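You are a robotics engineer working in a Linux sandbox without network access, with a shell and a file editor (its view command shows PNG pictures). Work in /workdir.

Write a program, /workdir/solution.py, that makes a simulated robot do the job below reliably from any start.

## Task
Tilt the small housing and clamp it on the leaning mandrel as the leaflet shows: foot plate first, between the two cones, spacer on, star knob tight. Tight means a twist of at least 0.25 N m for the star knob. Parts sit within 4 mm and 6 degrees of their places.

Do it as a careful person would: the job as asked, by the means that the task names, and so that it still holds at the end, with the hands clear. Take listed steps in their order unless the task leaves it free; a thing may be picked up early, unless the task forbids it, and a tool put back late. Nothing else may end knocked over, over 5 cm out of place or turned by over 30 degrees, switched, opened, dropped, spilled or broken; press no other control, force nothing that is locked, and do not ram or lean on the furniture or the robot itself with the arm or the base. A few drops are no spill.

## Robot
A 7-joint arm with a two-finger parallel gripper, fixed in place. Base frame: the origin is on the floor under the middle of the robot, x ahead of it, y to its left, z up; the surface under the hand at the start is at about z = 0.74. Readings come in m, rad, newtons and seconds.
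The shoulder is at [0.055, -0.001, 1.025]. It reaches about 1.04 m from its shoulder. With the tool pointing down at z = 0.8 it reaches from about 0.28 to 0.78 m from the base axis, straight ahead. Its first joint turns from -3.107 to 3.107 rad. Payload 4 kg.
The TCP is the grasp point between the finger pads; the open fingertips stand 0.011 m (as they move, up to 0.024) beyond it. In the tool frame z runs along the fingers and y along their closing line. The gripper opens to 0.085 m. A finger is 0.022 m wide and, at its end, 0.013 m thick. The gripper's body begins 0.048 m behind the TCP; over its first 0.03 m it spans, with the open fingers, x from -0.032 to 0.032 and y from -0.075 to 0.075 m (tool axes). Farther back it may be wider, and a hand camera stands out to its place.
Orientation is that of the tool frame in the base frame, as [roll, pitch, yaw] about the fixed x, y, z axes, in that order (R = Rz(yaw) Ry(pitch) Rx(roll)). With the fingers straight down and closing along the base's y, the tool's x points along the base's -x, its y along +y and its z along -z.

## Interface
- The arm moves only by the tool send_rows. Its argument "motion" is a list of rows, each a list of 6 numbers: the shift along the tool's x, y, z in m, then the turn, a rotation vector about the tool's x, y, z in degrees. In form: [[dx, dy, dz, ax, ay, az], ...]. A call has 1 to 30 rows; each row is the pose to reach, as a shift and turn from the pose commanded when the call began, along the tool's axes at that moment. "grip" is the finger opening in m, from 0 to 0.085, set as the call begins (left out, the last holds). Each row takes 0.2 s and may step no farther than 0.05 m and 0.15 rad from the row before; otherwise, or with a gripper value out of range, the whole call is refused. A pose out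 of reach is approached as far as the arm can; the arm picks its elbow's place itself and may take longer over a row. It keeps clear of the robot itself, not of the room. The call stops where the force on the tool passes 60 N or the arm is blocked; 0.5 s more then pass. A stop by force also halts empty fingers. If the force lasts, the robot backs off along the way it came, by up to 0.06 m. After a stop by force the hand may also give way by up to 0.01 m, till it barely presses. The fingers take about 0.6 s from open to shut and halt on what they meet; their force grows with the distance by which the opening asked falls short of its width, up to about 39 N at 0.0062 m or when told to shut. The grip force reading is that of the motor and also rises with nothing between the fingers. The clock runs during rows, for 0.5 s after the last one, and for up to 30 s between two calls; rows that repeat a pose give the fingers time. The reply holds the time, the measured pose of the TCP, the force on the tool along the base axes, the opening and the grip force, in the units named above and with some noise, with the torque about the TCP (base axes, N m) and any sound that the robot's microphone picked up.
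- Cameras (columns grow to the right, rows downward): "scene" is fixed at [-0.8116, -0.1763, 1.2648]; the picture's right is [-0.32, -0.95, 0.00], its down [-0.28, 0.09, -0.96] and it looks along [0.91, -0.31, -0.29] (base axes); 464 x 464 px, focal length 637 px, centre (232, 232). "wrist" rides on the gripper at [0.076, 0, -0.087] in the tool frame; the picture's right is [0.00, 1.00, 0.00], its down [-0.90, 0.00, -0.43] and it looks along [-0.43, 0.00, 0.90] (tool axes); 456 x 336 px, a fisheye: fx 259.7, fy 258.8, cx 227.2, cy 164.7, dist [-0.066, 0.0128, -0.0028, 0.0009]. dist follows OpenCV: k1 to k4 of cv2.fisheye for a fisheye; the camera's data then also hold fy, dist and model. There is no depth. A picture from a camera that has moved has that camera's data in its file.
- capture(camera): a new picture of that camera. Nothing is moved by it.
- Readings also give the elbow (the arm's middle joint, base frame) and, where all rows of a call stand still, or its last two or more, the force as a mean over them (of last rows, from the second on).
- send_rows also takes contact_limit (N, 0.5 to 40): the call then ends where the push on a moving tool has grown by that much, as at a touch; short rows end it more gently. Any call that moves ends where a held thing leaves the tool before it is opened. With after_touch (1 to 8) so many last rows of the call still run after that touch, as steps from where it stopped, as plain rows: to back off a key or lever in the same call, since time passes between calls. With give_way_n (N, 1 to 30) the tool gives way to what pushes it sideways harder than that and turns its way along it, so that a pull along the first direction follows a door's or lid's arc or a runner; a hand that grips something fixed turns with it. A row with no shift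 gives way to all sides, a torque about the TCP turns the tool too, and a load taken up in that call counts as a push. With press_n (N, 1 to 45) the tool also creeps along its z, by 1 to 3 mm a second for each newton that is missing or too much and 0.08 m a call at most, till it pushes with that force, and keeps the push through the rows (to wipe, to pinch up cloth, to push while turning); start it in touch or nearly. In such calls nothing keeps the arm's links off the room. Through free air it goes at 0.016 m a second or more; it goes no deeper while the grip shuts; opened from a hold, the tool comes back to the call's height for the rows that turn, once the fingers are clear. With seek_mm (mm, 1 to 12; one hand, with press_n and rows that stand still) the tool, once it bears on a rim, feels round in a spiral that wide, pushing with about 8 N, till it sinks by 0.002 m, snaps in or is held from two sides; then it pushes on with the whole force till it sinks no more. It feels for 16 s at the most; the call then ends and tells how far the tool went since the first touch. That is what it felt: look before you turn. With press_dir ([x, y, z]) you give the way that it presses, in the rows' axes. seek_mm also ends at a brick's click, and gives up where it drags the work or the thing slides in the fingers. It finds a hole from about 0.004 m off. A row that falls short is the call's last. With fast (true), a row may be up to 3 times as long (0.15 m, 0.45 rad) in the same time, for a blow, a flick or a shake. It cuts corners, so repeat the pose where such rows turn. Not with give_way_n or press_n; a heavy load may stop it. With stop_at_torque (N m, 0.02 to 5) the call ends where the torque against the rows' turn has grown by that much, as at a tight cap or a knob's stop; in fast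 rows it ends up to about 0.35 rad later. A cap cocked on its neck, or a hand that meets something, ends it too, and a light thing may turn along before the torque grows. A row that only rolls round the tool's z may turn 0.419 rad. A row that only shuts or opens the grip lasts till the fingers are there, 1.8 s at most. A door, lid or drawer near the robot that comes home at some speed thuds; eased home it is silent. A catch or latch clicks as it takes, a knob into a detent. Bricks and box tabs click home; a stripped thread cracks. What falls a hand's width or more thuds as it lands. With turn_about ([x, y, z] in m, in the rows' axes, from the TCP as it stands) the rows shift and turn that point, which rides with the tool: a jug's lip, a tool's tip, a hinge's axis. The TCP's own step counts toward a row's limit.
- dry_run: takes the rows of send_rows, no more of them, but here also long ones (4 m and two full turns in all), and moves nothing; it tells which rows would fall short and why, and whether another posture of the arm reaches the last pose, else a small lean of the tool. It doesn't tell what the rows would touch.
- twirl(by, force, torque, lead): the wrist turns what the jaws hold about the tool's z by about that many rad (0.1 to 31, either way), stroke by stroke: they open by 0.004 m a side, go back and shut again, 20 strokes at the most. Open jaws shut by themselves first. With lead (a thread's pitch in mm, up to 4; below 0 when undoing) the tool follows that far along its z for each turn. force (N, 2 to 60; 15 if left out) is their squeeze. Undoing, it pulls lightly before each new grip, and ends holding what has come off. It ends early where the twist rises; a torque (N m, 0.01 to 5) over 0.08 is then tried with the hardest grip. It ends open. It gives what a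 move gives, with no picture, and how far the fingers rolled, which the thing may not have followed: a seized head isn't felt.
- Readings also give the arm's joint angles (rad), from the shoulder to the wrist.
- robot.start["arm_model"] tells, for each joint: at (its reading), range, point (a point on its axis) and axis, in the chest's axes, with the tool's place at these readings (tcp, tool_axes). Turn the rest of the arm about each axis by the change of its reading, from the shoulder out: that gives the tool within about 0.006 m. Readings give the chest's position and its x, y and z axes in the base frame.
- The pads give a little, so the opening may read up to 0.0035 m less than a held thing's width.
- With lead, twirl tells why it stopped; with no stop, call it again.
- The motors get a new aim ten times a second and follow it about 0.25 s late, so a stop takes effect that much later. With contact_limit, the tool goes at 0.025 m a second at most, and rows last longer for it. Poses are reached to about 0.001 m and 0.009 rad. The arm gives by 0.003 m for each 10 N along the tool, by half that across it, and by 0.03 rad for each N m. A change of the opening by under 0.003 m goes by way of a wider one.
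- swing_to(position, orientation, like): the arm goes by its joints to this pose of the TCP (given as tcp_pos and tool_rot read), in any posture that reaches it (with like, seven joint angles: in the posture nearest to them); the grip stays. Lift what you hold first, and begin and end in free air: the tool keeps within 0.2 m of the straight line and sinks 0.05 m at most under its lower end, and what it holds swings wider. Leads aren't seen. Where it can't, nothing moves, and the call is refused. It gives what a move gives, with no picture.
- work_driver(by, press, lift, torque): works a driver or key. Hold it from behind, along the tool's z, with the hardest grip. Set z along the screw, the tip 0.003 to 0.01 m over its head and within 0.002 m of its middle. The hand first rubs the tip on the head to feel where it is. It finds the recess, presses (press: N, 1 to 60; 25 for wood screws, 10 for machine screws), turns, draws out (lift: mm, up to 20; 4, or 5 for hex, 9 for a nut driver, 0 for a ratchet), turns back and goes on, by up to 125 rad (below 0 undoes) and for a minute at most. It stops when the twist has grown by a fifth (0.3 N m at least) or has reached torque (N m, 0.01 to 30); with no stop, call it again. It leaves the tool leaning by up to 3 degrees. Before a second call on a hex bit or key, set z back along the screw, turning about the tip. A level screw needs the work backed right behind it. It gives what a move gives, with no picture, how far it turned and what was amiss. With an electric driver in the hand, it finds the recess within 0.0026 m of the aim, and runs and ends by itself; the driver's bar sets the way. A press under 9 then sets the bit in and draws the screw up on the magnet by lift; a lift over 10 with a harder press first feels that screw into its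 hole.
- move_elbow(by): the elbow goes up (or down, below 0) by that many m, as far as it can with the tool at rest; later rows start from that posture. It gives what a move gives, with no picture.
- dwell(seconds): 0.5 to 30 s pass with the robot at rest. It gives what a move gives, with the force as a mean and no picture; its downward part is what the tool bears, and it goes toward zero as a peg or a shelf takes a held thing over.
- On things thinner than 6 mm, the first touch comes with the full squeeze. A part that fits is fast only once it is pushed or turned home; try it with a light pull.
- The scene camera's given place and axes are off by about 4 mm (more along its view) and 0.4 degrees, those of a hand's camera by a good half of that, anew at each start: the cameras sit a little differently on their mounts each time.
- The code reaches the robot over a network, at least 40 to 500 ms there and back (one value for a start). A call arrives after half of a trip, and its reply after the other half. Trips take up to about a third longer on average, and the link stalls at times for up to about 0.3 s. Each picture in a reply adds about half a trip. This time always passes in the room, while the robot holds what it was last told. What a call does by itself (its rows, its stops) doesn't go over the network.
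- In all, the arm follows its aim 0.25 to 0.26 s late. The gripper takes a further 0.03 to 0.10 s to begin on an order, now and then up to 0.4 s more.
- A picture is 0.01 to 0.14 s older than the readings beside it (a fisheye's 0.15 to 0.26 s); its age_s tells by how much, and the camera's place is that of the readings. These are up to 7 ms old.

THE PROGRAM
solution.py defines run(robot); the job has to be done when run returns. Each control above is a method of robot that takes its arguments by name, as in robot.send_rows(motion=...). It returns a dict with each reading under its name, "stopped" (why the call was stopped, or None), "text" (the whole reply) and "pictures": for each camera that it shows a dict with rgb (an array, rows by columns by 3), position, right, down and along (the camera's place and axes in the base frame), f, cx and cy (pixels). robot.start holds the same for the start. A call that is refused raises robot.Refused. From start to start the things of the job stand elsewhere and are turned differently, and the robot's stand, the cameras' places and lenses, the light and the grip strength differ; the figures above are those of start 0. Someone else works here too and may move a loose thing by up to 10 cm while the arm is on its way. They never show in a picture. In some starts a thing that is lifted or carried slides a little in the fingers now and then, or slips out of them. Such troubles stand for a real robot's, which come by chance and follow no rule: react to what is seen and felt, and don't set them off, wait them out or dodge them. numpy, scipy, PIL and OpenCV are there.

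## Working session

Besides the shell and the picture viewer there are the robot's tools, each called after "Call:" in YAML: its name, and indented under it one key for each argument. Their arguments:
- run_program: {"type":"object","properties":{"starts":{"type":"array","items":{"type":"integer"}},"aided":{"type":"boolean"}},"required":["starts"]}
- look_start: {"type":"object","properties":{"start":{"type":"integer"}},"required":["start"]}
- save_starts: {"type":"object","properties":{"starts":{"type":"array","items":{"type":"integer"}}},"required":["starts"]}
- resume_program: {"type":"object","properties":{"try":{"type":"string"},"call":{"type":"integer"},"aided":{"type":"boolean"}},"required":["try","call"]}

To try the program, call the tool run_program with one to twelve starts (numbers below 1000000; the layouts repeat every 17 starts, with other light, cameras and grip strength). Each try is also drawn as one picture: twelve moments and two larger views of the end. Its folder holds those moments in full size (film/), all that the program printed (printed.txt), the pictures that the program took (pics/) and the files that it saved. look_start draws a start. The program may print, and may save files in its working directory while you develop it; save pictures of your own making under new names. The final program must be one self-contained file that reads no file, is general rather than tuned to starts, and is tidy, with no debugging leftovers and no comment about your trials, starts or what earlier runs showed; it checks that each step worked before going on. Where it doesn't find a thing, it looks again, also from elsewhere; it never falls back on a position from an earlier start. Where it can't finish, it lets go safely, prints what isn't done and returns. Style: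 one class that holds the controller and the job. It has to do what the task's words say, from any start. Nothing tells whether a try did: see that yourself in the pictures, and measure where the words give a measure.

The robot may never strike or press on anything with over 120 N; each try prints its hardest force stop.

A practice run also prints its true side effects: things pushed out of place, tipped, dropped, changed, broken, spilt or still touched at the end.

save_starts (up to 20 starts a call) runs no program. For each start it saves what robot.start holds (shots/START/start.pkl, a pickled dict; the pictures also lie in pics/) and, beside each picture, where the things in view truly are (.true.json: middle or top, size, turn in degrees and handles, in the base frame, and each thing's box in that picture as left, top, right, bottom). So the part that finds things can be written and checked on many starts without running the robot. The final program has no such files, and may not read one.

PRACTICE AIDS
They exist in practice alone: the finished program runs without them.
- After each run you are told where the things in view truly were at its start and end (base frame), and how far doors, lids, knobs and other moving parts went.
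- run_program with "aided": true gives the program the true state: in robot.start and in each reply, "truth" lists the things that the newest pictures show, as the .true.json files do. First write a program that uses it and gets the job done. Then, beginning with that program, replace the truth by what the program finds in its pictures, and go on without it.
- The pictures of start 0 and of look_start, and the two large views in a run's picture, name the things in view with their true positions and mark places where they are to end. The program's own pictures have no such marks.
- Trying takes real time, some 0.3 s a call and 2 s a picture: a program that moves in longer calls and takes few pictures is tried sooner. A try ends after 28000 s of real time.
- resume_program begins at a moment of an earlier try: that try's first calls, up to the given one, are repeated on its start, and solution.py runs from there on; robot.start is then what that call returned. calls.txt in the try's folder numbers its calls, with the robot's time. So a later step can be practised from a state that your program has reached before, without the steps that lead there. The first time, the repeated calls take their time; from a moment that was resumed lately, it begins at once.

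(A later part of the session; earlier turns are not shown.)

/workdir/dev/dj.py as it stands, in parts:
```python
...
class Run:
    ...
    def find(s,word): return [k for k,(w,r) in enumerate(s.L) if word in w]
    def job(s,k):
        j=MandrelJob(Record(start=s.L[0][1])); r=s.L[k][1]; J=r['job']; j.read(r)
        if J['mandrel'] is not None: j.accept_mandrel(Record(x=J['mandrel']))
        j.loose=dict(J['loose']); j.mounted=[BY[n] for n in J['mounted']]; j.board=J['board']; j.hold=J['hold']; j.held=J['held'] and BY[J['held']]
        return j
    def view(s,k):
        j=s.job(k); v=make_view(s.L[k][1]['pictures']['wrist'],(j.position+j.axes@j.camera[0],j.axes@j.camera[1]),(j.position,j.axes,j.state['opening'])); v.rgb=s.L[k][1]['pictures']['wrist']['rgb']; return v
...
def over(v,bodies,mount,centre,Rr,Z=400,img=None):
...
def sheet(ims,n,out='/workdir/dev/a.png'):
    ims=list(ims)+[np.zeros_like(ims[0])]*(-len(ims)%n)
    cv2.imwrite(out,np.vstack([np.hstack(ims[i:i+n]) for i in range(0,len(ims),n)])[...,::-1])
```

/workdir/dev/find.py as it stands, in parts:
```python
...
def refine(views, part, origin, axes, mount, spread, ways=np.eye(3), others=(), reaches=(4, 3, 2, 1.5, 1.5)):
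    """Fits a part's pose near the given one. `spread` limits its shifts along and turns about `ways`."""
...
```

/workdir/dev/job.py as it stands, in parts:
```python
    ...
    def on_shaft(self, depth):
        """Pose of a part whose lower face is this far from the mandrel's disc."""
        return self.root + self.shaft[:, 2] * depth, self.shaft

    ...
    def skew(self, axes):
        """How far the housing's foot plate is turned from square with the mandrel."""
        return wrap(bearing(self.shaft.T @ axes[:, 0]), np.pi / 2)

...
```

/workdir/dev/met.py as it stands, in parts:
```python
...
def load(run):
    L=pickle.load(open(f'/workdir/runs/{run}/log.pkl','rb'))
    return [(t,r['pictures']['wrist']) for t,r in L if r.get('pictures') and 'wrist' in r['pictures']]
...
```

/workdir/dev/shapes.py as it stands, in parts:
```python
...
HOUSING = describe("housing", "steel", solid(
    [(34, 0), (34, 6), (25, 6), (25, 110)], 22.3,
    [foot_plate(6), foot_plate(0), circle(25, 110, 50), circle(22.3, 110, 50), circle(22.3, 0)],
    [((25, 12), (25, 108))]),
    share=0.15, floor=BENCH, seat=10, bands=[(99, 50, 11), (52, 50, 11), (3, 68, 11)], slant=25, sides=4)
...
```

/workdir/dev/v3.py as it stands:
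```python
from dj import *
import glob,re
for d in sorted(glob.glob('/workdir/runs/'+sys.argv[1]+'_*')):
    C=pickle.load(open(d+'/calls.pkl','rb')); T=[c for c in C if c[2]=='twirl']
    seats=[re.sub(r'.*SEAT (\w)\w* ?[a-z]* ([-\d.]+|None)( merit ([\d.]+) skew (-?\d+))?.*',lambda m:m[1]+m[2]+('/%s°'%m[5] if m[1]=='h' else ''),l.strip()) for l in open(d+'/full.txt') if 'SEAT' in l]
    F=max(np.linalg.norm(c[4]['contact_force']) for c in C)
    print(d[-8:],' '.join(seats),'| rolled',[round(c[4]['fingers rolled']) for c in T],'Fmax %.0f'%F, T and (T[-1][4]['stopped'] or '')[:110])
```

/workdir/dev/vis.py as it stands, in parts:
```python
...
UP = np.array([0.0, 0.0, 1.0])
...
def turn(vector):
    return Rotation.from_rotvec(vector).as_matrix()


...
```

Call:
run_program:
  starts: [112,113,114,115,116,117,118,2001,3002,4003,5004,6005]

```text
start 112: the program ran to its end; ended at 564 s after 201 calls; force stops 0; side effects: none; picture: runs/023_start112/film.png
truly, at the start (base frame, m): orange cone middle [0.424, -0.168, 0.776], turned -82.0 degrees; small housing middle [0.529, 0.397, 0.795], turned -150.0 degrees; white cone middle [0.436, -0.249, 0.766], turned -82.0 degrees; brass spacer middle [0.46, -0.315, 0.757], turned 16.0 degrees; star knob middle [0.669, -0.226, 0.754], turned 6.0 degrees; peg board middle [0.436, -0.252, 0.757], turned -82.0 degrees
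truly, at the end (base frame, m): small housing middle [0.495, 0.106, 0.886], turned 151.0 degrees; white cone middle [0.476, 0.073, 0.918], turned -3.0 degrees; brass spacer middle [0.466, 0.057, 0.935], turned -177.0 degrees; star knob middle [0.458, 0.043, 0.949], turned 150.0 degrees; leaflet middle [0.733, 0.08, 0.873], turned -98.0 degrees
Done: the housing is clamped on the mandrel and the star knob is tight.
cpu 13

start 113: the program ran to its end; ended at 786 s after 334 calls; force stops 0; side effects: none; picture: runs/023_start113/film.png
truly, at the start (base frame, m): orange cone middle [0.559, -0.121, 0.776], turned -107.0 degrees; small housing middle [0.524, 0.11, 0.795], turned -130.0 degrees; white cone middle [0.535, -0.2, 0.766], turned -107.0 degrees; brass spacer middle [0.51, -0.284, 0.757], turned -107.0 degrees; star knob middle [0.705, -0.289, 0.754], turned -73.0 degrees; peg board middle [0.534, -0.203, 0.757], turned -107.0 degrees
truly, at the end (base frame, m): orange cone middle [0.66, 0.082, 0.862], turned -75.0 degrees; small housing middle [0.645, 0.056, 0.886], turned 151.0 degrees; white cone middle [0.626, 0.023, 0.918], turned -34.0 degrees; brass spacer middle [0.616, 0.007, 0.935], turned -21.0 degrees; star knob middle [0.608, -0.007, 0.949], turned -34.0 degrees; leaflet middle [0.915, -0.075, 0.873], turned -105.0 degrees; peg board middle [0.534, -0.203, 0.757], turned -107.0 degrees
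Trouble: the housing slipped out of the fingers.
Trouble: the housing slipped out of the fingers.
Trouble: the star knob slipped out of the fingers.
Trouble: the star knob slipped out of the fingers.
Done: the housing is clamped on the mandrel and the star knob is tight.
cpu 57

start 114: the program ran to its end; ended at 655 s after 239 calls; force stops 0; side effects: none; picture: runs/023_start114/film.png
truly, at the start (base frame, m): orange cone middle [0.37, 0.33, 0.776], turned -56.0 degrees; small housing middle [0.284, 0.397, 0.795], turned -42.0 degrees; white cone middle [0.417, 0.262, 0.766], turned -56.0 degrees; brass spacer middle [0.466, 0.19, 0.757], turned -56.0 degrees; star knob middle [0.555, 0.309, 0.754], turned -23.0 degrees; peg board middle [0.418, 0.26, 0.757], turned -56.0 degrees
truly, at the end (base frame, m): orange cone middle [0.302, 0.489, 0.862], turned 47.0 degrees; small housing middle [0.31, 0.46, 0.886], turned 104.0 degrees; white cone middle [0.32, 0.424, 0.918], turned 17.0 degrees; brass spacer middle [0.325, 0.405, 0.934], turned 26.0 degrees; star knob middle [0.329, 0.39, 0.949], turned 8.0 degrees; peg board middle [0.418, 0.259, 0.757], turned -55.0 degrees; leaflet middle [0.594, 0.603, 0.873], turned -25.0 degrees
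Trouble: the white cone slipped out of the fingers.
Done: the housing is clamped on the mandrel and the star knob is tight.
cpu 17

start 115: the program ran to its end; ended at 876 s after 378 calls; force stops 0; side effects: none; picture: runs/023_start115/film.png
truly, at the start (base frame, m): orange cone middle [0.344, 0.343, 0.776], turned -48.0 degrees; small housing middle [0.257, 0.524, 0.795], turned 29.0 degrees; white cone middle [0.399, 0.282, 0.766], turned -48.0 degrees; brass spacer middle [0.458, 0.216, 0.757], turned -48.0 degrees; star knob middle [0.571, 0.41, 0.754], turned -50.0 degrees; peg board middle [0.401, 0.28, 0.757], turned -48.0 degrees
truly, at the end (base frame, m): orange cone middle [0.373, 0.56, 0.862], turned -34.0 degrees; small housing middle [0.381, 0.531, 0.886], turned 16.0 degrees; white cone middle [0.39, 0.495, 0.918], turned 24.0 degrees; brass spacer middle [0.395, 0.476, 0.934], turned 24.0 degrees; star knob middle [0.4, 0.46, 0.949], turned 143.0 degrees; peg board middle [0.401, 0.279, 0.757], turned -48.0 degrees
Trouble: the star knob slipped out of the fingers.
Trouble: the star knob slipped out of the fingers.
Done: the housing is clamped on the mandrel and the star knob is tight.
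cpu 32

start 116: the program ran to its end; ended at 541 s after 200 calls; force stops 0; side effects: none; picture: runs/023_start116/film.png
truly, at the start (base frame, m): orange cone middle [0.552, 0.293, 0.776], turned -52.0 degrees; small housing middle [0.194, 0.53, 0.795], turned -51.0 degrees; white cone middle [0.603, 0.228, 0.766], turned -52.0 degrees; brass spacer middle [0.658, 0.159, 0.757], turned -52.0 degrees; star knob middle [0.649, 0.373, 0.754], turned -48.0 degrees; peg board middle [0.605, 0.226, 0.757], turned -52.0 degrees
truly, at the end (base frame, m): orange cone middle [0.408, 0.524, 0.862], turned 59.0 degrees; small housing middle [0.416, 0.496, 0.886], turned -76.0 degrees; white cone middle [0.426, 0.459, 0.918], turned 30.0 degrees; brass spacer middle [0.431, 0.441, 0.934], turned 43.0 degrees; star knob middle [0.435, 0.425, 0.949], turned -29.0 degrees; leaflet middle [0.688, 0.644, 0.873], turned -34.0 degrees
Done: the housing is clamped on the mandrel and the star knob is tight.
cpu 13

start 117: the program ran to its end; ended at 448 s after 224 calls; force stops 0; side effects: pm knob on the floor; picture: runs/023_start117/film.png
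truly, at the start (base frame, m): orange cone middle [0.435, 0.202, 0.776], turned -46.0 degrees; small housing middle [0.212, 0.41, 0.795], turned -95.0 degrees; white cone middle [0.492, 0.143, 0.766], turned -46.0 degrees; brass spacer middle [0.553, 0.08, 0.757], turned -46.0 degrees; star knob middle [0.648, 0.377, 0.754], turned -33.0 degrees; peg board middle [0.494, 0.141, 0.757], turned -46.0 degrees
truly, at the end (base frame, m): orange cone middle [0.338, 0.453, 0.862], turned 39.0 degrees; small housing middle [0.345, 0.425, 0.886], turned -166.0 degrees; white cone middle [0.355, 0.388, 0.918], turned 29.0 degrees; brass spacer middle [0.36, 0.37, 0.935], turned 25.0 degrees
Trouble: the star knob slipped out of the fingers.
Stopped: the star knob was not found. Not fixed in place: star knob.
cpu 24

start 118: the program ran to its end; ended at 1061 s after 410 calls; force stops 0; side effects: none; picture: runs/023_start118/film.png
truly, at the start (base frame, m): orange cone middle [0.544, 0.184, 0.776], turned -38.0 degrees; small housing middle [0.257, 0.528, 0.795], turned 138.0 degrees; white cone middle [0.609, 0.134, 0.766], turned -38.0 degrees; brass spacer middle [0.679, 0.08, 0.757], turned -38.0 degrees; star knob middle [0.673, 0.232, 0.754], turned 61.0 degrees
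truly, at the end (base frame, m): orange cone middle [0.479, 0.454, 0.862], turned 70.0 degrees; small housing middle [0.487, 0.425, 0.886], turned 18.0 degrees; white cone middle [0.497, 0.388, 0.918], turned 47.0 degrees; brass spacer middle [0.501, 0.37, 0.935], turned 56.0 degrees; star knob middle [0.506, 0.354, 0.949], turned 128.0 degrees; leaflet middle [0.726, 0.554, 0.873], turned -63.0 degrees; peg board middle [0.612, 0.131, 0.757], turned -38.0 degrees
Trouble: the housing slipped out of the fingers.
Trouble: the housing slipped out of the fingers.
Trouble: the white cone slipped out of the fingers.
Done: the housing is clamped on the mandrel and the star knob is tight.
cpu 133

start 2001: the program ran to its end; ended at 496 s after 188 calls; force stops 0; side effects: none; picture: runs/023_start2001/film.png
truly, at the start (base frame, m): orange cone middle [0.37, 0.33, 0.776], turned -56.0 degrees; small housing middle [0.284, 0.397, 0.795], turned -42.0 degrees; white cone middle [0.417, 0.262, 0.766], turned -56.0 degrees; brass spacer middle [0.466, 0.19, 0.757], turned -56.0 degrees; star knob middle [0.555, 0.309, 0.754], turned -23.0 degrees
truly, at the end (base frame, m): orange cone middle [0.303, 0.489, 0.862], turned 49.0 degrees; small housing middle [0.31, 0.46, 0.886], turned 111.0 degrees; white cone middle [0.32, 0.424, 0.918], turned 18.0 degrees; brass spacer middle [0.325, 0.405, 0.935], turned 26.0 degrees; star knob middle [0.329, 0.39, 0.949], turned 3.0 degrees; peg board middle [0.418, 0.26, 0.757], turned -55.0 degrees; leaflet middle [0.594, 0.603, 0.873], turned -25.0 degrees
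Done: the housing is clamped on the mandrel and the star knob is tight.
cpu 13

start 3002: the program ran to its end; ended at 541 s after 204 calls; force stops 0; side effects: none; picture: runs/023_start3002/film.png
truly, at the start (base frame, m): orange cone middle [0.424, -0.168, 0.776], turned -82.0 degrees; small housing middle [0.529, 0.397, 0.795], turned -150.0 degrees; white cone middle [0.436, -0.249, 0.766], turned -82.0 degrees; brass spacer middle [0.46, -0.316, 0.757], turned 16.0 degrees; star knob middle [0.669, -0.226, 0.754], turned 6.0 degrees
truly, at the end (base frame, m): small housing middle [0.495, 0.106, 0.886], turned 150.0 degrees; white cone middle [0.476, 0.073, 0.918], turned -1.0 degrees; brass spacer middle [0.466, 0.057, 0.935], turned -177.0 degrees; star knob middle [0.458, 0.043, 0.949], turned 150.0 degrees; leaflet middle [0.733, 0.08, 0.873], turned -98.0 degrees; peg board middle [0.436, -0.252, 0.757], turned -82.0 degrees
Done: the housing is clamped on the mandrel and the star knob is tight.
cpu 13

start 4003: the program ran to its end; ended at 546 s after 190 calls; force stops 0; side effects: none; picture: runs/023_start4003/film.png
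truly, at the start (base frame, m): orange cone middle [0.439, 0.299, 0.776], turned -60.0 degrees; small housing middle [0.169, 0.675, 0.795], turned 19.0 degrees; white cone middle [0.48, 0.228, 0.766], turned -60.0 degrees; brass spacer middle [0.527, 0.18, 0.757], turned 71.0 degrees; star knob middle [0.688, 0.316, 0.754], turned -76.0 degrees; peg board middle [0.482, 0.225, 0.757], turned -60.0 degrees
truly, at the end (base frame, m): orange cone middle [0.373, 0.489, 0.862], turned 48.0 degrees; small housing middle [0.381, 0.46, 0.886], turned -78.0 degrees; white cone middle [0.39, 0.424, 0.918], turned 35.0 degrees; brass spacer middle [0.395, 0.405, 0.934], turned 80.0 degrees; star knob middle [0.4, 0.39, 0.949], turned -6.0 degrees; peg board middle [0.482, 0.224, 0.757], turned -60.0 degrees
Done: the housing is clamped on the mandrel and the star knob is tight.
cpu 11

start 5004: the program ran to its end; ended at 516 s after 202 calls; force stops 0; side effects: none; picture: runs/023_start5004/film.png
truly, at the start (base frame, m): orange cone middle [0.405, 0.296, 0.776], turned -32.0 degrees; small housing middle [0.198, 0.49, 0.795], turned 110.0 degrees; white cone middle [0.474, 0.253, 0.766], turned -32.0 degrees; brass spacer middle [0.549, 0.207, 0.757], turned -32.0 degrees; star knob middle [0.601, 0.366, 0.754], turned 12.0 degrees
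truly, at the end (base frame, m): orange cone middle [0.408, 0.524, 0.862], turned 45.0 degrees; small housing middle [0.416, 0.496, 0.886], turned 15.0 degrees; white cone middle [0.426, 0.459, 0.918], turned 34.0 degrees; brass spacer middle [0.431, 0.441, 0.934], turned 81.0 degrees; star knob middle [0.435, 0.425, 0.949], turned 44.0 degrees; peg board middle [0.477, 0.252, 0.757], turned -32.0 degrees
Done: the housing is clamped on the mandrel and the star knob is tight.
cpu 13

start 6005: the program ran to its end; ended at 493 s after 189 calls; force stops 0; side effects: none; picture: runs/023_start6005/film.png
truly, at the start (base frame, m): orange cone middle [0.409, 0.201, 0.776], turned -53.0 degrees; small housing middle [0.134, 0.533, 0.795], turned -15.0 degrees; white cone middle [0.458, 0.135, 0.766], turned -53.0 degrees; brass spacer middle [0.529, 0.079, 0.757], turned -106.0 degrees; star knob middle [0.579, 0.328, 0.754], turned 10.0 degrees; peg board middle [0.46, 0.133, 0.757], turned -53.0 degrees
truly, at the end (base frame, m): orange cone middle [0.338, 0.454, 0.862], turned 58.0 degrees; small housing middle [0.346, 0.425, 0.886], turned -76.0 degrees; white cone middle [0.355, 0.389, 0.918], turned 29.0 degrees; brass spacer middle [0.36, 0.37, 0.935], turned -20.0 degrees; star knob middle [0.364, 0.354, 0.949], turned 40.0 degrees; leaflet middle [0.661, 0.519, 0.873], turned -50.0 degrees; peg board middle [0.46, 0.133, 0.757], turned -53.0 degrees
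Done: the housing is clamped on the mandrel and the star knob is tight.
cpu 11
```

```bash
cd /workdir/dev; tail -14 ../runs/023_start117/full.txt | cut -c1-170; python3 - <<'E'
import pickle
C=pickle.load(open('/workdir/runs/023_start117/calls.pkl','rb'))
i=[k for k,c in enumerate(C) if 'left the tool' in (c[4]['stopped'] or '')][0]
for c in C[i-3:i+5]: print(c[0],c[1][:30],c[4]['time'],c[4]['tcp_pos'],c[4]['tool_rot'],c[4]['opening'],{k:v for k,v in c[4].items() if 'sound' in k or 'hear' in k})
E
echo; grep -v 'plan \|push\| hold ' ../runs/023_start118/full.txt | cut -c1-150 | head -50
```

```text
124 t229  push 131.0 True 132.6 F [-2.7  1.2  4. ] q [-0.3 -1.1  2.3]
130 t239 SEAT spacer 134.0 merit 0.78 skew 0 None
130 t239  plan star knob [647.2 375.8 760.8] tilt 0 band 21 slant 0 lean -0 cost 0.00
135 t248  plan star knob [646.7 375.5 760.5] tilt 0 band 21 slant 0 lean 0 cost -0.15
143 t260  take True 0.0479 23.4 [-0.5  0.2 31.4]
    # 144 264.7 carry/put_on row 22: the held thing left the tool; t F1 {'heard': 'thud, thud'}
Trouble: the star knob slipped out of the fingers.
    # 145 266.1 back_off/free_hand/put_o  F0 {'heard': 'thud'}
155 t286  examine star knob False False None
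169 t317  examine star knob False False None
179 t340  examine star knob False False None
197 t387  examine star knob False False None
Stopped: the star knob was not found. Not fixed in place: star knob.
cpu 24
141 settle/take/fetch 257.0 [0.6468, 0.3761, 0.7708] [-3.138, 0.001, 0.356] 0.0644 {}
142 grip/take/fetch/put_on 258.6 [0.6468, 0.3761, 0.7709] [-3.139, 0.001, 0.356] 0.0479 {}
143 take/fetch 259.6 [0.6472, 0.3756, 0.7817] [-3.139, -0.001, 0.356] 0.0479 {}
144 carry/put_on 264.7 [0.3746, 0.3069, 0.9907] [3.137, -0.355, 1.848] 0.0 {'heard': 'thud, thud'}
145 back_off/free_hand/put_on 266.1 [0.3794, 0.2939, 1.0282] [3.136, -0.352, 1.848] 0.0 {'heard': 'thud'}
146 grip/free_hand/put_on 267.7 [0.3789, 0.295, 1.0281] [3.138, -0.352, 1.848] 0.085 {}
147 travel/look_at/examine 272.8 [0.4765, 0.3298, 1.0284] [3.14, 0.299, 0.168] 0.085 {}
148 travel/look_at/examine 274.3 [0.4395, 0.3234, 0.8809] [3.137, 0.303, 0.169] 0.085 {}

16 t27 mandrel [473.6 474.3 843.3] [285.03  39.98] mount [ 2.9  1.8  1.4 -4.3  6.2  5.5] ['orange cone', 'white cone', 'housing', 'spacer', 'star knob
32 t54  take True 0.0422 30.8 [ 0.4  0.8 39.1]
49 t88 SEAT orange cone 2.5 merit 0.78 skew 0 None
60 t106  take False 0.0663 0.0 
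71 t127  examine housing True tilt 0  None
83 t162  take True 0.0498 30.1 [  0.5  -0.2 109.7]
    # 84 167.5 carry/put_on row 21: the held thing left the tool; t F2 {'heard': 'thud'}
Trouble: the housing slipped out of the fingers.
102 t222  examine housing False False None
116 t272  examine housing True tilt 95  None
133 t314  take True 0.0497 31.2 [-52.    1.4  19.9]
133 t314  setdown [170.  591.5 801.2] slant 78 lean 69
    # 138 328.2 set_down/fetch row 12: the force on the tool changed b F2 {}
141 t333  set [ 2.4  1.3  0.7  1.4  0.5  1.  -2.2]
153 t360  examine housing True tilt 0  None
166 t395  take True 0.0498 31.0 [  0.2  -0.3 109.1]
    # 167 398.2 carry/put_on row 11: the held thing left the tool; t F0 {'heard': 'thud'}
Trouble: the housing slipped out of the fingers.
179 t420  examine housing True tilt 95  None
193 t461  take True 0.0499 30.5 [-46.4  -0.4  36.1]
193 t461  setdown [117.3 584.9 798.2] slant 61 lean 61
    # 197 472.1 set_down/fetch row 11: the force on the tool changed b F1 {}
200 t476  set [ 0.3  1.5 -1.3  1.6  0.3  0.6  1.4]
211 t500  examine housing True tilt 0  None
224 t534  take True 0.0498 30.4 [ -0.    0.2 109.3]
243 t576 SEAT housing 12.8 merit 0.73 skew 27 None
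260 t613 SEAT housing 12.4 merit 0.88 skew -20 None
279 t649 SEAT housing 11.8 merit 0.93 skew 0 None
    # 291 672.3 take/fetch row 4: the held thing left the tool; th F0 {}
Trouble: the white cone slipped out of the fingers.
303 t694  examine white cone True tilt 0  None
316 t718  take True 0.0548 30.8 [ 0.8  0.8 36.7]
329 t743 SEAT white cone 101.1 merit 0.84 skew -0 None
344 t767  take True 0.0297 30.7 [ 0.3  1.5 28.5]
360 t794 SEAT spacer 133.8 merit 0.76 skew 0 None
371 t813  take True 0.0479 30.8 [ 1.1 -0.1 30.2]
    # 377 825.2 start_thread/put_on row 7: the force on the tool changed by F1 {}
391 t857 SEAT star knob 159.7 merit 0.83 skew 24 None
    # 397 930.6 tighten/put_on/_run_code  F1 {'fingers rolled': 14.992}
    # 399 994.7 tighten/put_on/_run_code  F0 {'fingers rolled': 14.992}
    # 402 1046.1 tighten/put_on/_run_code t the wrist rose to the torque asked fo F0 {'fingers rolled': 4.974}
409 t1059 SEAT star knob 150.4 merit 0.92 skew -42 None
Done: the housing is clamped on the mandrel and the star knob is tight.
cpu 133
```

View /workdir/runs/023_start117/film.png

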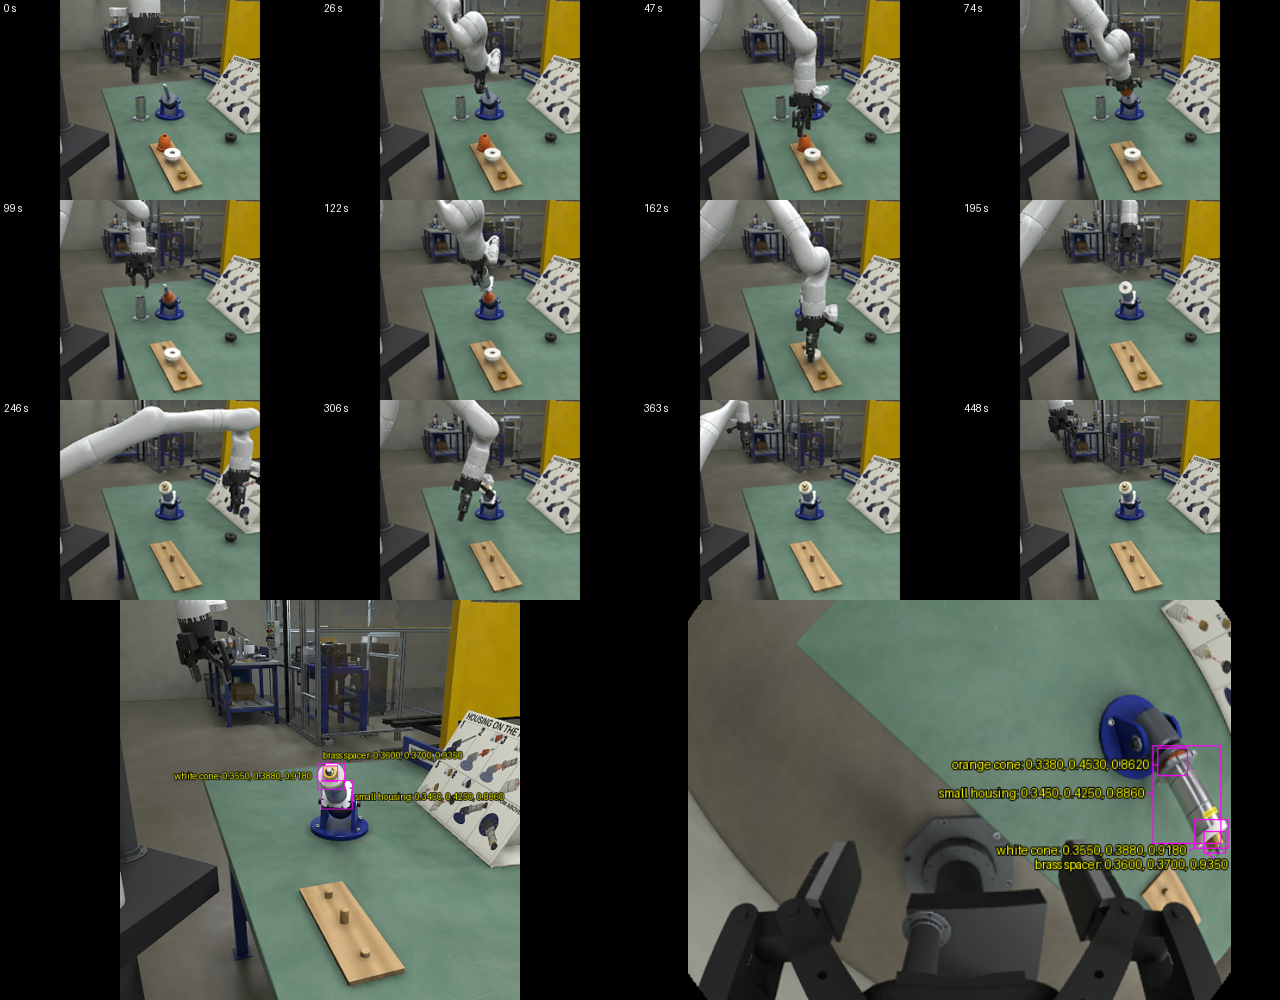

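Call:
run_program:
  starts: [70001,70002,70003,70004,70005,70006,70007,70008,70009,70010,70011,70012]

```text
start 70001: the program ran to its end; ended at 502 s after 196 calls; force stops 0; side effects: none; picture: runs/024_start70001/film.png
truly, at the start (base frame, m): orange cone middle [0.37, 0.33, 0.776], turned -56.0 degrees; small housing middle [0.284, 0.397, 0.795], turned -42.0 degrees; white cone middle [0.417, 0.262, 0.766], turned -56.0 degrees; brass spacer middle [0.466, 0.189, 0.757], turned -56.0 degrees; star knob middle [0.555, 0.309, 0.754], turned -23.0 degrees; peg board middle [0.418, 0.26, 0.757], turned -56.0 degrees
truly, at the end (base frame, m): orange cone middle [0.302, 0.489, 0.862], turned 32.0 degrees; small housing middle [0.31, 0.46, 0.886], turned 107.0 degrees; white cone middle [0.32, 0.424, 0.918], turned 18.0 degrees; brass spacer middle [0.325, 0.405, 0.934], turned 18.0 degrees; star knob middle [0.329, 0.389, 0.949], turned 14.0 degrees; peg board middle [0.418, 0.26, 0.757], turned -56.0 degrees; leaflet middle [0.594, 0.603, 0.873], turned -25.0 degrees
Done: the housing is clamped on the mandrel and the star knob is tight.
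cpu 13

start 70002: the program ran to its end; ended at 716 s after 289 calls; force stops 0; side effects: none; picture: runs/024_start70002/film.png
truly, at the start (base frame, m): orange cone middle [0.344, 0.343, 0.776], turned -48.0 degrees; small housing middle [0.257, 0.524, 0.795], turned 29.0 degrees; white cone middle [0.399, 0.282, 0.766], turned -48.0 degrees; brass spacer middle [0.458, 0.216, 0.757], turned -48.0 degrees; star knob middle [0.571, 0.41, 0.754], turned -50.0 degrees; peg board middle [0.401, 0.28, 0.757], turned -48.0 degrees
truly, at the end (base frame, m): orange cone middle [0.373, 0.56, 0.862], turned 45.0 degrees; small housing middle [0.381, 0.531, 0.886], turned 17.0 degrees; white cone middle [0.39, 0.495, 0.918], turned 24.0 degrees; brass spacer middle [0.395, 0.476, 0.934], turned 24.0 degrees; star knob middle [0.4, 0.46, 0.949], turned -8.0 degrees; peg board middle [0.401, 0.279, 0.757], turned -48.0 degrees
Trouble: the housing slipped out of the fingers.
Trouble: the housing slipped out of the fingers.
Trouble: the star knob slipped out of the fingers.
Done: the housing is clamped on the mandrel and the star knob is tight.
cpu 60

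start 70003: the program ran to its end; ended at 563 s after 211 calls; force stops 0; side effects: none; picture: runs/024_start70003/film.png
truly, at the start (base frame, m): orange cone middle [0.552, 0.293, 0.776], turned -52.0 degrees; small housing middle [0.194, 0.53, 0.795], turned -51.0 degrees; white cone middle [0.603, 0.228, 0.766], turned -52.0 degrees; brass spacer middle [0.658, 0.159, 0.757], turned -52.0 degrees; star knob middle [0.649, 0.373, 0.754], turned -48.0 degrees; peg board middle [0.605, 0.226, 0.757], turned -52.0 degrees
truly, at the end (base frame, m): orange cone middle [0.408, 0.524, 0.862], turned 58.0 degrees; small housing middle [0.416, 0.496, 0.886], turned -74.0 degrees; white cone middle [0.426, 0.459, 0.919], turned 30.0 degrees; brass spacer middle [0.431, 0.441, 0.934], turned 28.0 degrees; star knob middle [0.435, 0.425, 0.949], turned -14.0 degrees; leaflet middle [0.688, 0.644, 0.873], turned -34.0 degrees
Done: the housing is clamped on the mandrel and the star knob is tight.
cpu 33

start 70004: the program ran to its end; ended at 914 s after 398 calls; force stops 0; side effects: none; picture: runs/024_start70004/film.png
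truly, at the start (base frame, m): orange cone middle [0.435, 0.202, 0.776], turned -46.0 degrees; small housing middle [0.212, 0.41, 0.795], turned -95.0 degrees; white cone middle [0.492, 0.143, 0.766], turned -46.0 degrees; brass spacer middle [0.553, 0.08, 0.757], turned -46.0 degrees; star knob middle [0.648, 0.377, 0.754], turned -33.0 degrees; peg board middle [0.494, 0.141, 0.757], turned -46.0 degrees
truly, at the end (base frame, m): orange cone middle [0.338, 0.454, 0.862], turned 45.0 degrees; small housing middle [0.346, 0.425, 0.886], turned -165.0 degrees; white cone middle [0.355, 0.389, 0.918], turned 29.0 degrees; brass spacer middle [0.36, 0.37, 0.935], turned 48.0 degrees; star knob middle [0.364, 0.354, 0.949], turned 16.0 degrees; peg board middle [0.493, 0.142, 0.757], turned -46.0 degrees
Trouble: the housing slipped out of the fingers.
Trouble: the star knob slipped out of the fingers.
Trouble: the star knob slipped out of the fingers.
Done: the housing is clamped on the mandrel and the star knob is tight.
cpu 65

start 70005: the program ran to its end; ended at 634 s after 242 calls; force stops 0; side effects: none; picture: runs/024_start70005/film.png
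truly, at the start (base frame, m): orange cone middle [0.544, 0.184, 0.776], turned -38.0 degrees; small housing middle [0.257, 0.528, 0.795], turned 138.0 degrees; white cone middle [0.609, 0.134, 0.766], turned -38.0 degrees; brass spacer middle [0.679, 0.08, 0.757], turned -38.0 degrees; star knob middle [0.673, 0.233, 0.754], turned 61.0 degrees
truly, at the end (base frame, m): orange cone middle [0.479, 0.454, 0.862], turned 39.0 degrees; small housing middle [0.486, 0.425, 0.886], turned 69.0 degrees; white cone middle [0.496, 0.389, 0.918], turned -49.0 degrees; brass spacer middle [0.501, 0.37, 0.934], turned 53.0 degrees; star knob middle [0.506, 0.354, 0.949], turned 43.0 degrees; leaflet middle [0.726, 0.554, 0.873], turned -63.0 degrees; peg board middle [0.611, 0.132, 0.757], turned -38.0 degrees
Trouble: the white cone slipped out of the fingers.
Trouble: the star knob slipped out of the fingers.
Done: the housing is clamped on the mandrel and the star knob is tight.
cpu 20

start 70006: the program ran to its end; ended at 637 s after 229 calls; force stops 0; side effects: none; picture: runs/024_start70006/film.png
truly, at the start (base frame, m): orange cone middle [0.168, -0.47, 0.776], turned 175.0 degrees; small housing middle [0.298, -0.504, 0.795], turned -84.0 degrees; white cone middle [0.086, -0.463, 0.766], turned 175.0 degrees; brass spacer middle [0.024, -0.474, 0.757], turned -38.0 degrees; star knob middle [0.111, -0.715, 0.754], turned 48.0 degrees; peg board middle [0.083, -0.463, 0.757], turned 175.0 degrees
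truly, at the end (base frame, m): small housing middle [0.356, -0.595, 0.886], turned 145.0 degrees; white cone middle [0.323, -0.576, 0.918], turned -174.0 degrees; brass spacer middle [0.307, -0.566, 0.934], turned -18.0 degrees; star knob middle [0.292, -0.558, 0.949], turned 54.0 degrees; peg board middle [0.083, -0.463, 0.757], turned 175.0 degrees
Trouble: the housing slipped out of the fingers.
Done: the housing is clamped on the mandrel and the star knob is tight.
cpu 33

start 70007: the program ran to its end; ended at 575 s after 208 calls; force stops 0; side effects: none; picture: runs/024_start70007/film.png
truly, at the start (base frame, m): orange cone middle [0.519, 0.293, 0.776], turned -68.0 degrees; small housing middle [0.337, 0.383, 0.795], turned -149.0 degrees; white cone middle [0.55, 0.216, 0.766], turned -68.0 degrees; brass spacer middle [0.582, 0.135, 0.757], turned -68.0 degrees; star knob middle [0.638, 0.386, 0.754], turned -64.0 degrees; peg board middle [0.551, 0.214, 0.757], turned -68.0 degrees
truly, at the end (base frame, m): orange cone middle [0.373, 0.56, 0.862], turned -36.0 degrees; small housing middle [0.381, 0.531, 0.886], turned -164.0 degrees; white cone middle [0.391, 0.495, 0.918], turned 26.0 degrees; brass spacer middle [0.395, 0.476, 0.934], turned 29.0 degrees; star knob middle [0.4, 0.46, 0.949], turned -7.0 degrees; leaflet middle [0.657, 0.662, 0.873], turned -57.0 degrees
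Done: the housing is clamped on the mandrel and the star knob is tight.
cpu 14

start 70008: the program ran to its end; ended at 549 s after 191 calls; force stops 0; side effects: none; picture: runs/024_start70008/film.png
truly, at the start (base frame, m): orange cone middle [0.301, 0.25, 0.776], turned -37.0 degrees; small housing middle [0.181, 0.615, 0.795], turned 125.0 degrees; white cone middle [0.367, 0.201, 0.766], turned -37.0 degrees; brass spacer middle [0.438, 0.149, 0.757], turned -37.0 degrees; star knob middle [0.551, 0.202, 0.754], turned -133.0 degrees; peg board middle [0.369, 0.199, 0.757], turned -37.0 degrees
truly, at the end (base frame, m): orange cone middle [0.337, 0.454, 0.862], turned 58.0 degrees; small housing middle [0.345, 0.425, 0.886], turned 104.0 degrees; white cone middle [0.355, 0.389, 0.918], turned 30.0 degrees; brass spacer middle [0.36, 0.37, 0.934], turned 30.0 degrees; star knob middle [0.364, 0.354, 0.949], turned -121.0 degrees; peg board middle [0.369, 0.199, 0.757], turned -37.0 degrees
Done: the housing is clamped on the mandrel and the star knob is tight.
cpu 11

start 70009: the program ran to its end; ended at 673 s after 284 calls; force stops 0; side effects: none; picture: runs/024_start70009/film.png
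truly, at the start (base frame, m): orange cone middle [0.551, 0.233, 0.776], turned -60.0 degrees; small housing middle [0.371, 0.354, 0.795], turned -41.0 degrees; white cone middle [0.592, 0.162, 0.766], turned -60.0 degrees; brass spacer middle [0.637, 0.086, 0.757], turned -60.0 degrees; star knob middle [0.751, 0.23, 0.754], turned 107.0 degrees
truly, at the end (base frame, m): orange cone middle [0.444, 0.418, 0.862], turned 49.0 degrees; small housing middle [0.451, 0.39, 0.886], turned -80.0 degrees; white cone middle [0.461, 0.353, 0.918], turned 25.0 degrees; brass spacer middle [0.466, 0.335, 0.934], turned -5.0 degrees; star knob middle [0.47, 0.319, 0.949], turned -165.0 degrees; peg board middle [0.594, 0.159, 0.757], turned -60.0 degrees
Trouble: the star knob slipped out of the fingers.
Done: the housing is clamped on the mandrel and the star knob is tight.
cpu 22

start 70010: the program ran to its end; ended at 478 s after 179 calls; force stops 0; side effects: none; picture: runs/024_start70010/film.png
truly, at the start (base frame, m): orange cone middle [0.409, 0.201, 0.776], turned -53.0 degrees; small housing middle [0.133, 0.533, 0.795], turned -15.0 degrees; white cone middle [0.458, 0.136, 0.766], turned -53.0 degrees; brass spacer middle [0.529, 0.079, 0.757], turned -106.0 degrees; star knob middle [0.579, 0.328, 0.754], turned 10.0 degrees; peg board middle [0.46, 0.133, 0.757], turned -53.0 degrees
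truly, at the end (base frame, m): orange cone middle [0.337, 0.454, 0.862], turned 59.0 degrees; small housing middle [0.345, 0.425, 0.886], turned -74.0 degrees; white cone middle [0.355, 0.389, 0.918], turned 30.0 degrees; brass spacer middle [0.36, 0.37, 0.935], turned -18.0 degrees; star knob middle [0.364, 0.354, 0.949], turned 43.0 degrees; leaflet middle [0.66, 0.519, 0.873], turned -50.0 degrees; peg board middle [0.46, 0.133, 0.757], turned -53.0 degrees
Done: the housing is clamped on the mandrel and the star knob is tight.
cpu 11

start 70011: the program ran to its end; ended at 563 s after 210 calls; force stops 0; side effects: none; picture: runs/024_start70011/film.png
truly, at the start (base frame, m): orange cone middle [0.436, 0.29, 0.776], turned -38.0 degrees; small housing middle [0.277, 0.461, 0.795], turned 74.0 degrees; white cone middle [0.5, 0.239, 0.766], turned -38.0 degrees; brass spacer middle [0.569, 0.185, 0.757], turned -38.0 degrees; star knob middle [0.668, 0.221, 0.754], turned -44.0 degrees
truly, at the end (base frame, m): orange cone middle [0.444, 0.489, 0.862], turned 59.0 degrees; small housing middle [0.451, 0.461, 0.886], turned 15.0 degrees; white cone middle [0.461, 0.424, 0.918], turned 30.0 degrees; brass spacer middle [0.466, 0.405, 0.934], turned 43.0 degrees; star knob middle [0.47, 0.39, 0.949], turned -8.0 degrees; peg board middle [0.502, 0.237, 0.757], turned -38.0 degrees; leaflet middle [0.744, 0.561, 0.873], turned -53.0 degrees
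Done: the housing is clamped on the mandrel and the star knob is tight.
cpu 26

start 70012: the program ran to its end; ended at 525 s after 205 calls; force stops 0; side effects: none; picture: runs/024_start70012/film.png
truly, at the start (base frame, m): orange cone middle [0.405, 0.296, 0.776], turned -32.0 degrees; small housing middle [0.198, 0.49, 0.795], turned 110.0 degrees; white cone middle [0.474, 0.253, 0.766], turned -32.0 degrees; brass spacer middle [0.549, 0.207, 0.757], turned -32.0 degrees; star knob middle [0.601, 0.366, 0.754], turned 12.0 degrees; peg board middle [0.477, 0.252, 0.757], turned -32.0 degrees
truly, at the end (base frame, m): orange cone middle [0.408, 0.524, 0.862], turned 46.0 degrees; small housing middle [0.416, 0.496, 0.886], turned 13.0 degrees; white cone middle [0.426, 0.459, 0.918], turned 34.0 degrees; brass spacer middle [0.431, 0.441, 0.934], turned 46.0 degrees; star knob middle [0.435, 0.425, 0.949], turned 44.0 degrees; peg board middle [0.477, 0.252, 0.757], turned -32.0 degrees
Done: the housing is clamped on the mandrel and the star knob is tight.
cpu 13
```

```bash
cd /workdir/dev; python3 v3.py 023 | cut -c1-150; python3 v3.py 024 | cut -c1-150; grep -v 'plan ' ../runs/024_start70005/full.txt | cut -c1-150 | sed -n 8,40p
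```

```text
start112 o2.0 h13.3/1° w100.4 s134.4 s159.7 s149.9 | rolled [15, 15, 4] Fmax 14 the twist at the wrist rose to the torque asked for
start113 o2.5 h11.9/1° w100.3 s134.6 s159.8 s149.8 | rolled [15, 15, 5] Fmax 7 the twist at the wrist rose to the torque asked for
start114 o2.0 h11.4/-1° w100.8 s133.8 s159.3 s149.4 | rolled [15, 15, 4] Fmax 14 the twist at the wrist rose to the torque asked for
start115 o2.9 h13.1/8° h13.4/2° w104.5 w102.0 s134.2 s160.5 s150.8 | rolled [15, 15, 4] Fmax 8 the twist at the wrist rose to the torque asked for
start116 o2.7 h12.1/-0° w100.1 s134.3 s159.2 s150.1 | rolled [15, 15, 5] Fmax 9 the twist at the wrist rose to the torque asked for
start117 o2.0 h11.5/-0° w99.6 s134.0 | rolled [] Fmax 8 []
start118 o2.5 h12.8/27° h12.4/-20° h11.8/0° w101.1 s133.8 s159.7 s150.4 | rolled [15, 15, 5] Fmax 8 the twist at the wrist rose to the torque asked fo
tart2001 o1.7 h12.3/4° w99.6 s133.8 s159.2 s150.2 | rolled [15, 15, 5] Fmax 9 the twist at the wrist rose to the torque asked for
tart3002 o2.0 h12.1/0° w99.8 s133.4 s158.8 s150.0 | rolled [15, 15, 4] Fmax 9 the twist at the wrist rose to the torque asked for
tart4003 o2.2 h11.4/-2° w99.5 s132.9 s159.1 s149.6 | rolled [15, 15, 4] Fmax 7 the twist at the wrist rose to the torque asked for
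tart5004 o2.7 h13.0/-1° w100.5 s134.5 s160.3 s151.1 | rolled [15, 15, 4] Fmax 18 the twist at the wrist rose to the torque asked for
tart6005 o2.0 h11.9/-0° w99.9 s134.4 s159.8 s149.5 | rolled [15, 15, 4] Fmax 7 the twist at the wrist rose to the torque asked for
art70001 o3.0 h12.9/2° w99.9 s134.6 s159.9 s150.6 | rolled [15, 15, 4] Fmax 8 the twist at the wrist rose to the torque asked for
art70002 o2.5 h12.0/2° w100.5 s133.7 s159.0 s149.6 | rolled [15, 15, 5] Fmax 7 the twist at the wrist rose to the torque asked for
art70003 o1.6 h11.8/1° w99.6 s133.6 s159.7 s149.9 | rolled [15, 15, 6] Fmax 7 the twist at the wrist rose to the torque asked for
art70004 o2.9 h12.9/-1° w101.5 s135.8 s160.6 s151.2 | rolled [15, 15, 4] Fmax 8 the twist at the wrist rose to the torque asked for
art70005 o2.3 h12.5/1° w99.9 s134.2 s159.8 s150.9 | rolled [15, 15, 4] Fmax 8 the twist at the wrist rose to the torque asked for
art70006 o4.1 h12.8/-3° w99.8 s135.3 s159.6 s150.1 | rolled [15, 15, 4] Fmax 9 the twist at the wrist rose to the torque asked for
art70007 o3.3 h12.8/8° h13.0/1° w101.0 s134.6 s159.9 s150.6 | rolled [15, 15, 4] Fmax 9 the twist at the wrist rose to the torque asked for
art70008 o2.3 h12.1/0° w100.7 s133.9 s159.4 s149.6 | rolled [15, 15, 5] Fmax 8 the twist at the wrist rose to the torque asked for
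art70009 o1.4 h11.6/-3° w99.2 s134.0 sNone s158.6 s149.3 | rolled [15, 15, 4] Fmax 25 the twist at the wrist rose to the torque asked for
art70010 o2.1 h12.0/1° w99.8 s133.9 s159.0 s149.7 | rolled [15, 15, 4] Fmax 6 the twist at the wrist rose to the torque asked for
art70011 o2.1 h11.2/0° w100.3 s133.6 s159.1 s149.8 | rolled [15, 15, 5] Fmax 8 the twist at the wrist rose to the torque asked for
art70012 o0.8 h10.5/-1° w99.1 s133.1 s158.8 s149.3 | rolled [15, 15, 4] Fmax 6 the twist at the wrist rose to the torque asked for
59 t110  take True 0.0502 25.3 [  0.3   0.3 108.7]
63 t121  hold [  0.7   0.2 107.4] moved [ 0.6 -0.1 -1.3] [ 0.  -0.1  0. ] 
66 t127  push 137.0 True 138.4 F [-1.4  0.5 -1.6] q [-0.  -0.9  0.5]
69 t134  push 9.0 True 12.9 F [-2.   2.5  7. ] q [-0.1 -1.   0.6]
78 t150 SEAT housing 12.5 merit 0.90 skew 1 None
92 t174  take True 0.0551 25.9 [-0.5  1.5 36. ]
    # 93 177.9 carry/put_on row 14: the held thing left the tool; t F2 {'heard': 'thud'}
Trouble: the white cone slipped out of the fingers.
105 t200  examine white cone True tilt 54  None
118 t226  take True 0.0548 25.7 [-2.4  1.4 38. ]
122 t239  hold [-4.4  0.3 38.6] moved [-1.1 -1.   0.7] [ 0.1 -1.8  0.1] 
128 t248  push 137.0 True 137.3 F [-1.9 -3.3  1.5] q [-0.7 -0.6  2. ]
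129 t251  push 97.0 True 99.2 F [-2.  -0.1  6.7] q [-0.7 -0.6  2. ]
135 t262 SEAT white cone 99.9 merit 0.94 skew -0 None
147 t283  take True 0.0296 26.0 [ 0.5 -0.3 27.2]
150 t290  hold [-0.5  0.1 26.6] moved [-0.5  0.3 -0.6] [-0.  -3.1 -0. ] 
153 t296  push 142.0 True 142.6 F [-2.7 -0.5  0.4] q [-0.9 -0.4  1.7]
154 t297  push 131.0 True 133.7 F [-3.3 -0.2  6.5] q [-0.9 -0.4  1.7]
160 t308 SEAT spacer 134.2 merit 0.94 skew 0 None
171 t327  take True 0.0479 25.7 [-1.   0.2 29.8]
    # 172 329.5 carry/put_on row 8: the held thing left the tool; th F2 {}
Trouble: the star knob slipped out of the fingers.
185 t357  examine star knob True tilt 44  None
198 t384  take True 0.0481 25.2 [ 2.5 -0.7 30. ]
201 t392  hold [ 2.9  0.2 30. ] moved [0.2 0.8 0.1] [-0.2  0.5  0.3] 
    # 207 399.9 start_thread/put_on row 6: the force on the tool changed by F3 {}
    # 209 408.2 seek/start_thread/put_on row 3: it sank and bears again, or is h F1 {'the tool went since ': [-0.0001, 0.0004, -0.0003]}
210 t410  seek 160.6
223 t441 SEAT star knob 159.8 merit 0.81 skew 25 None
    # 229 515.4 tighten/put_on/_run_code  F1 {'fingers rolled': 14.992}
    # 232 579.8 tighten/put_on/_run_code  F0 {'fingers rolled': 14.992}
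    # 235 620.5 tighten/put_on/_run_code t the wrist rose to the torque asked fo F1 {'fingers rolled': 3.805}
241 t633 SEAT star knob 150.9 merit 0.95 skew 24 None
```

```bash
cd /workdir/dev; grep -v 'plan ' ../runs/024_start70009/full.txt | cut -c1-150 | tail -26; cat > v5.py <<'E'
from dj import *
R=Run('024_start70005'); ims=[]
for k in R.find('inspect')[1:]:
    j=R.job(k); v=R.view(k); best=None
    for roll in np.arange(6)*np.pi/12:
        o,a=j.on_shaft(0.012); m=refine([v],HOUSING,o,a@turn(UP*roll),j.mount,[0.002,0.002,0.002,0.01,0.01,0.15],j.shaft)
        if best is None or m.support>best.support: best=m
    print(k,R.L[k][1]['job']['n'],round(best.support,2),round(np.degrees(j.skew(best.axes))))
    ims.append(over(v,[],j.mount,j.on_shaft(0.05)[0],80,240))
sheet(ims,5)
E
python3 v5.py
```

```text
130 t215  push 131.0 True 133.4 F [-1.1 -0.3  5.1] q [-0.1 -1.   2.2]
136 t225 SEAT spacer 134.0 merit 0.98 skew 0 None
148 t245  take True 0.048 32.4 [-1.7  0.8 30.8]
    # 149 248.4 carry/put_on row 14: the held thing left the tool; t F2 {}
Trouble: the star knob slipped out of the fingers.
162 t272  examine star knob True tilt 44  None
176 t297  take True 0.048 32.4 [ 0.6 -3.7 38.3]
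179 t304  hold [26.9 -3.5 35.9] moved [14.1  0.3 -1.1] [ 0.1 34.1 -0.3] 
    # 184 311.2 start_thread/put_on row 8: the force on the tool changed by F1 {}
199 t340  hold [26.9 -3.5 35.9] moved [0. 0. 0.] [0. 0. 0.] 
    # 204 346.5 start_thread/put_on row 7: the force on the tool changed by F1 {}
    # 206 359.2 seek/start_thread/put_on  F7 {'the tool went since ': [-0.0022, 0.0005, -0.0142]}
206 t359  seek 144.7
    # 216 376.5 back_off/start_thread/pu  F1 {'heard': 'thud'}
221 t391 SEAT star knob None None
231 t411  examine star knob True tilt 0  None
244 t435  take True 0.0478 33.1 [ 6.  -0.2 35.5]
248 t444  hold [ 4.9  0.2 35.7] moved [-1.3  0.4  0.3] [ 0.1  0.6 -0.1] 
    # 250 447.7 start_thread/put_on row 6: the force on the tool changed by F1 {}
263 t478 SEAT star knob 158.6 merit 0.96 skew -43 None
    # 270 554.1 tighten/put_on/_run_code  F0 {'fingers rolled': 14.992}
    # 275 621.6 tighten/put_on/_run_code  F0 {'fingers rolled': 14.992}
    # 277 660.3 tighten/put_on/_run_code t the wrist rose to the torque asked fo F1 {'fingers rolled': 4.084}
283 t672 SEAT star knob 149.3 merit 0.93 skew 0 None
Done: the housing is clamped on the mandrel and the star knob is tight.
cpu 22
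13 78 0.87 0
21 135 0.91 -25
25 160 0.66 -25
33 223 0.6 -25
34 241 0.6 -25
```

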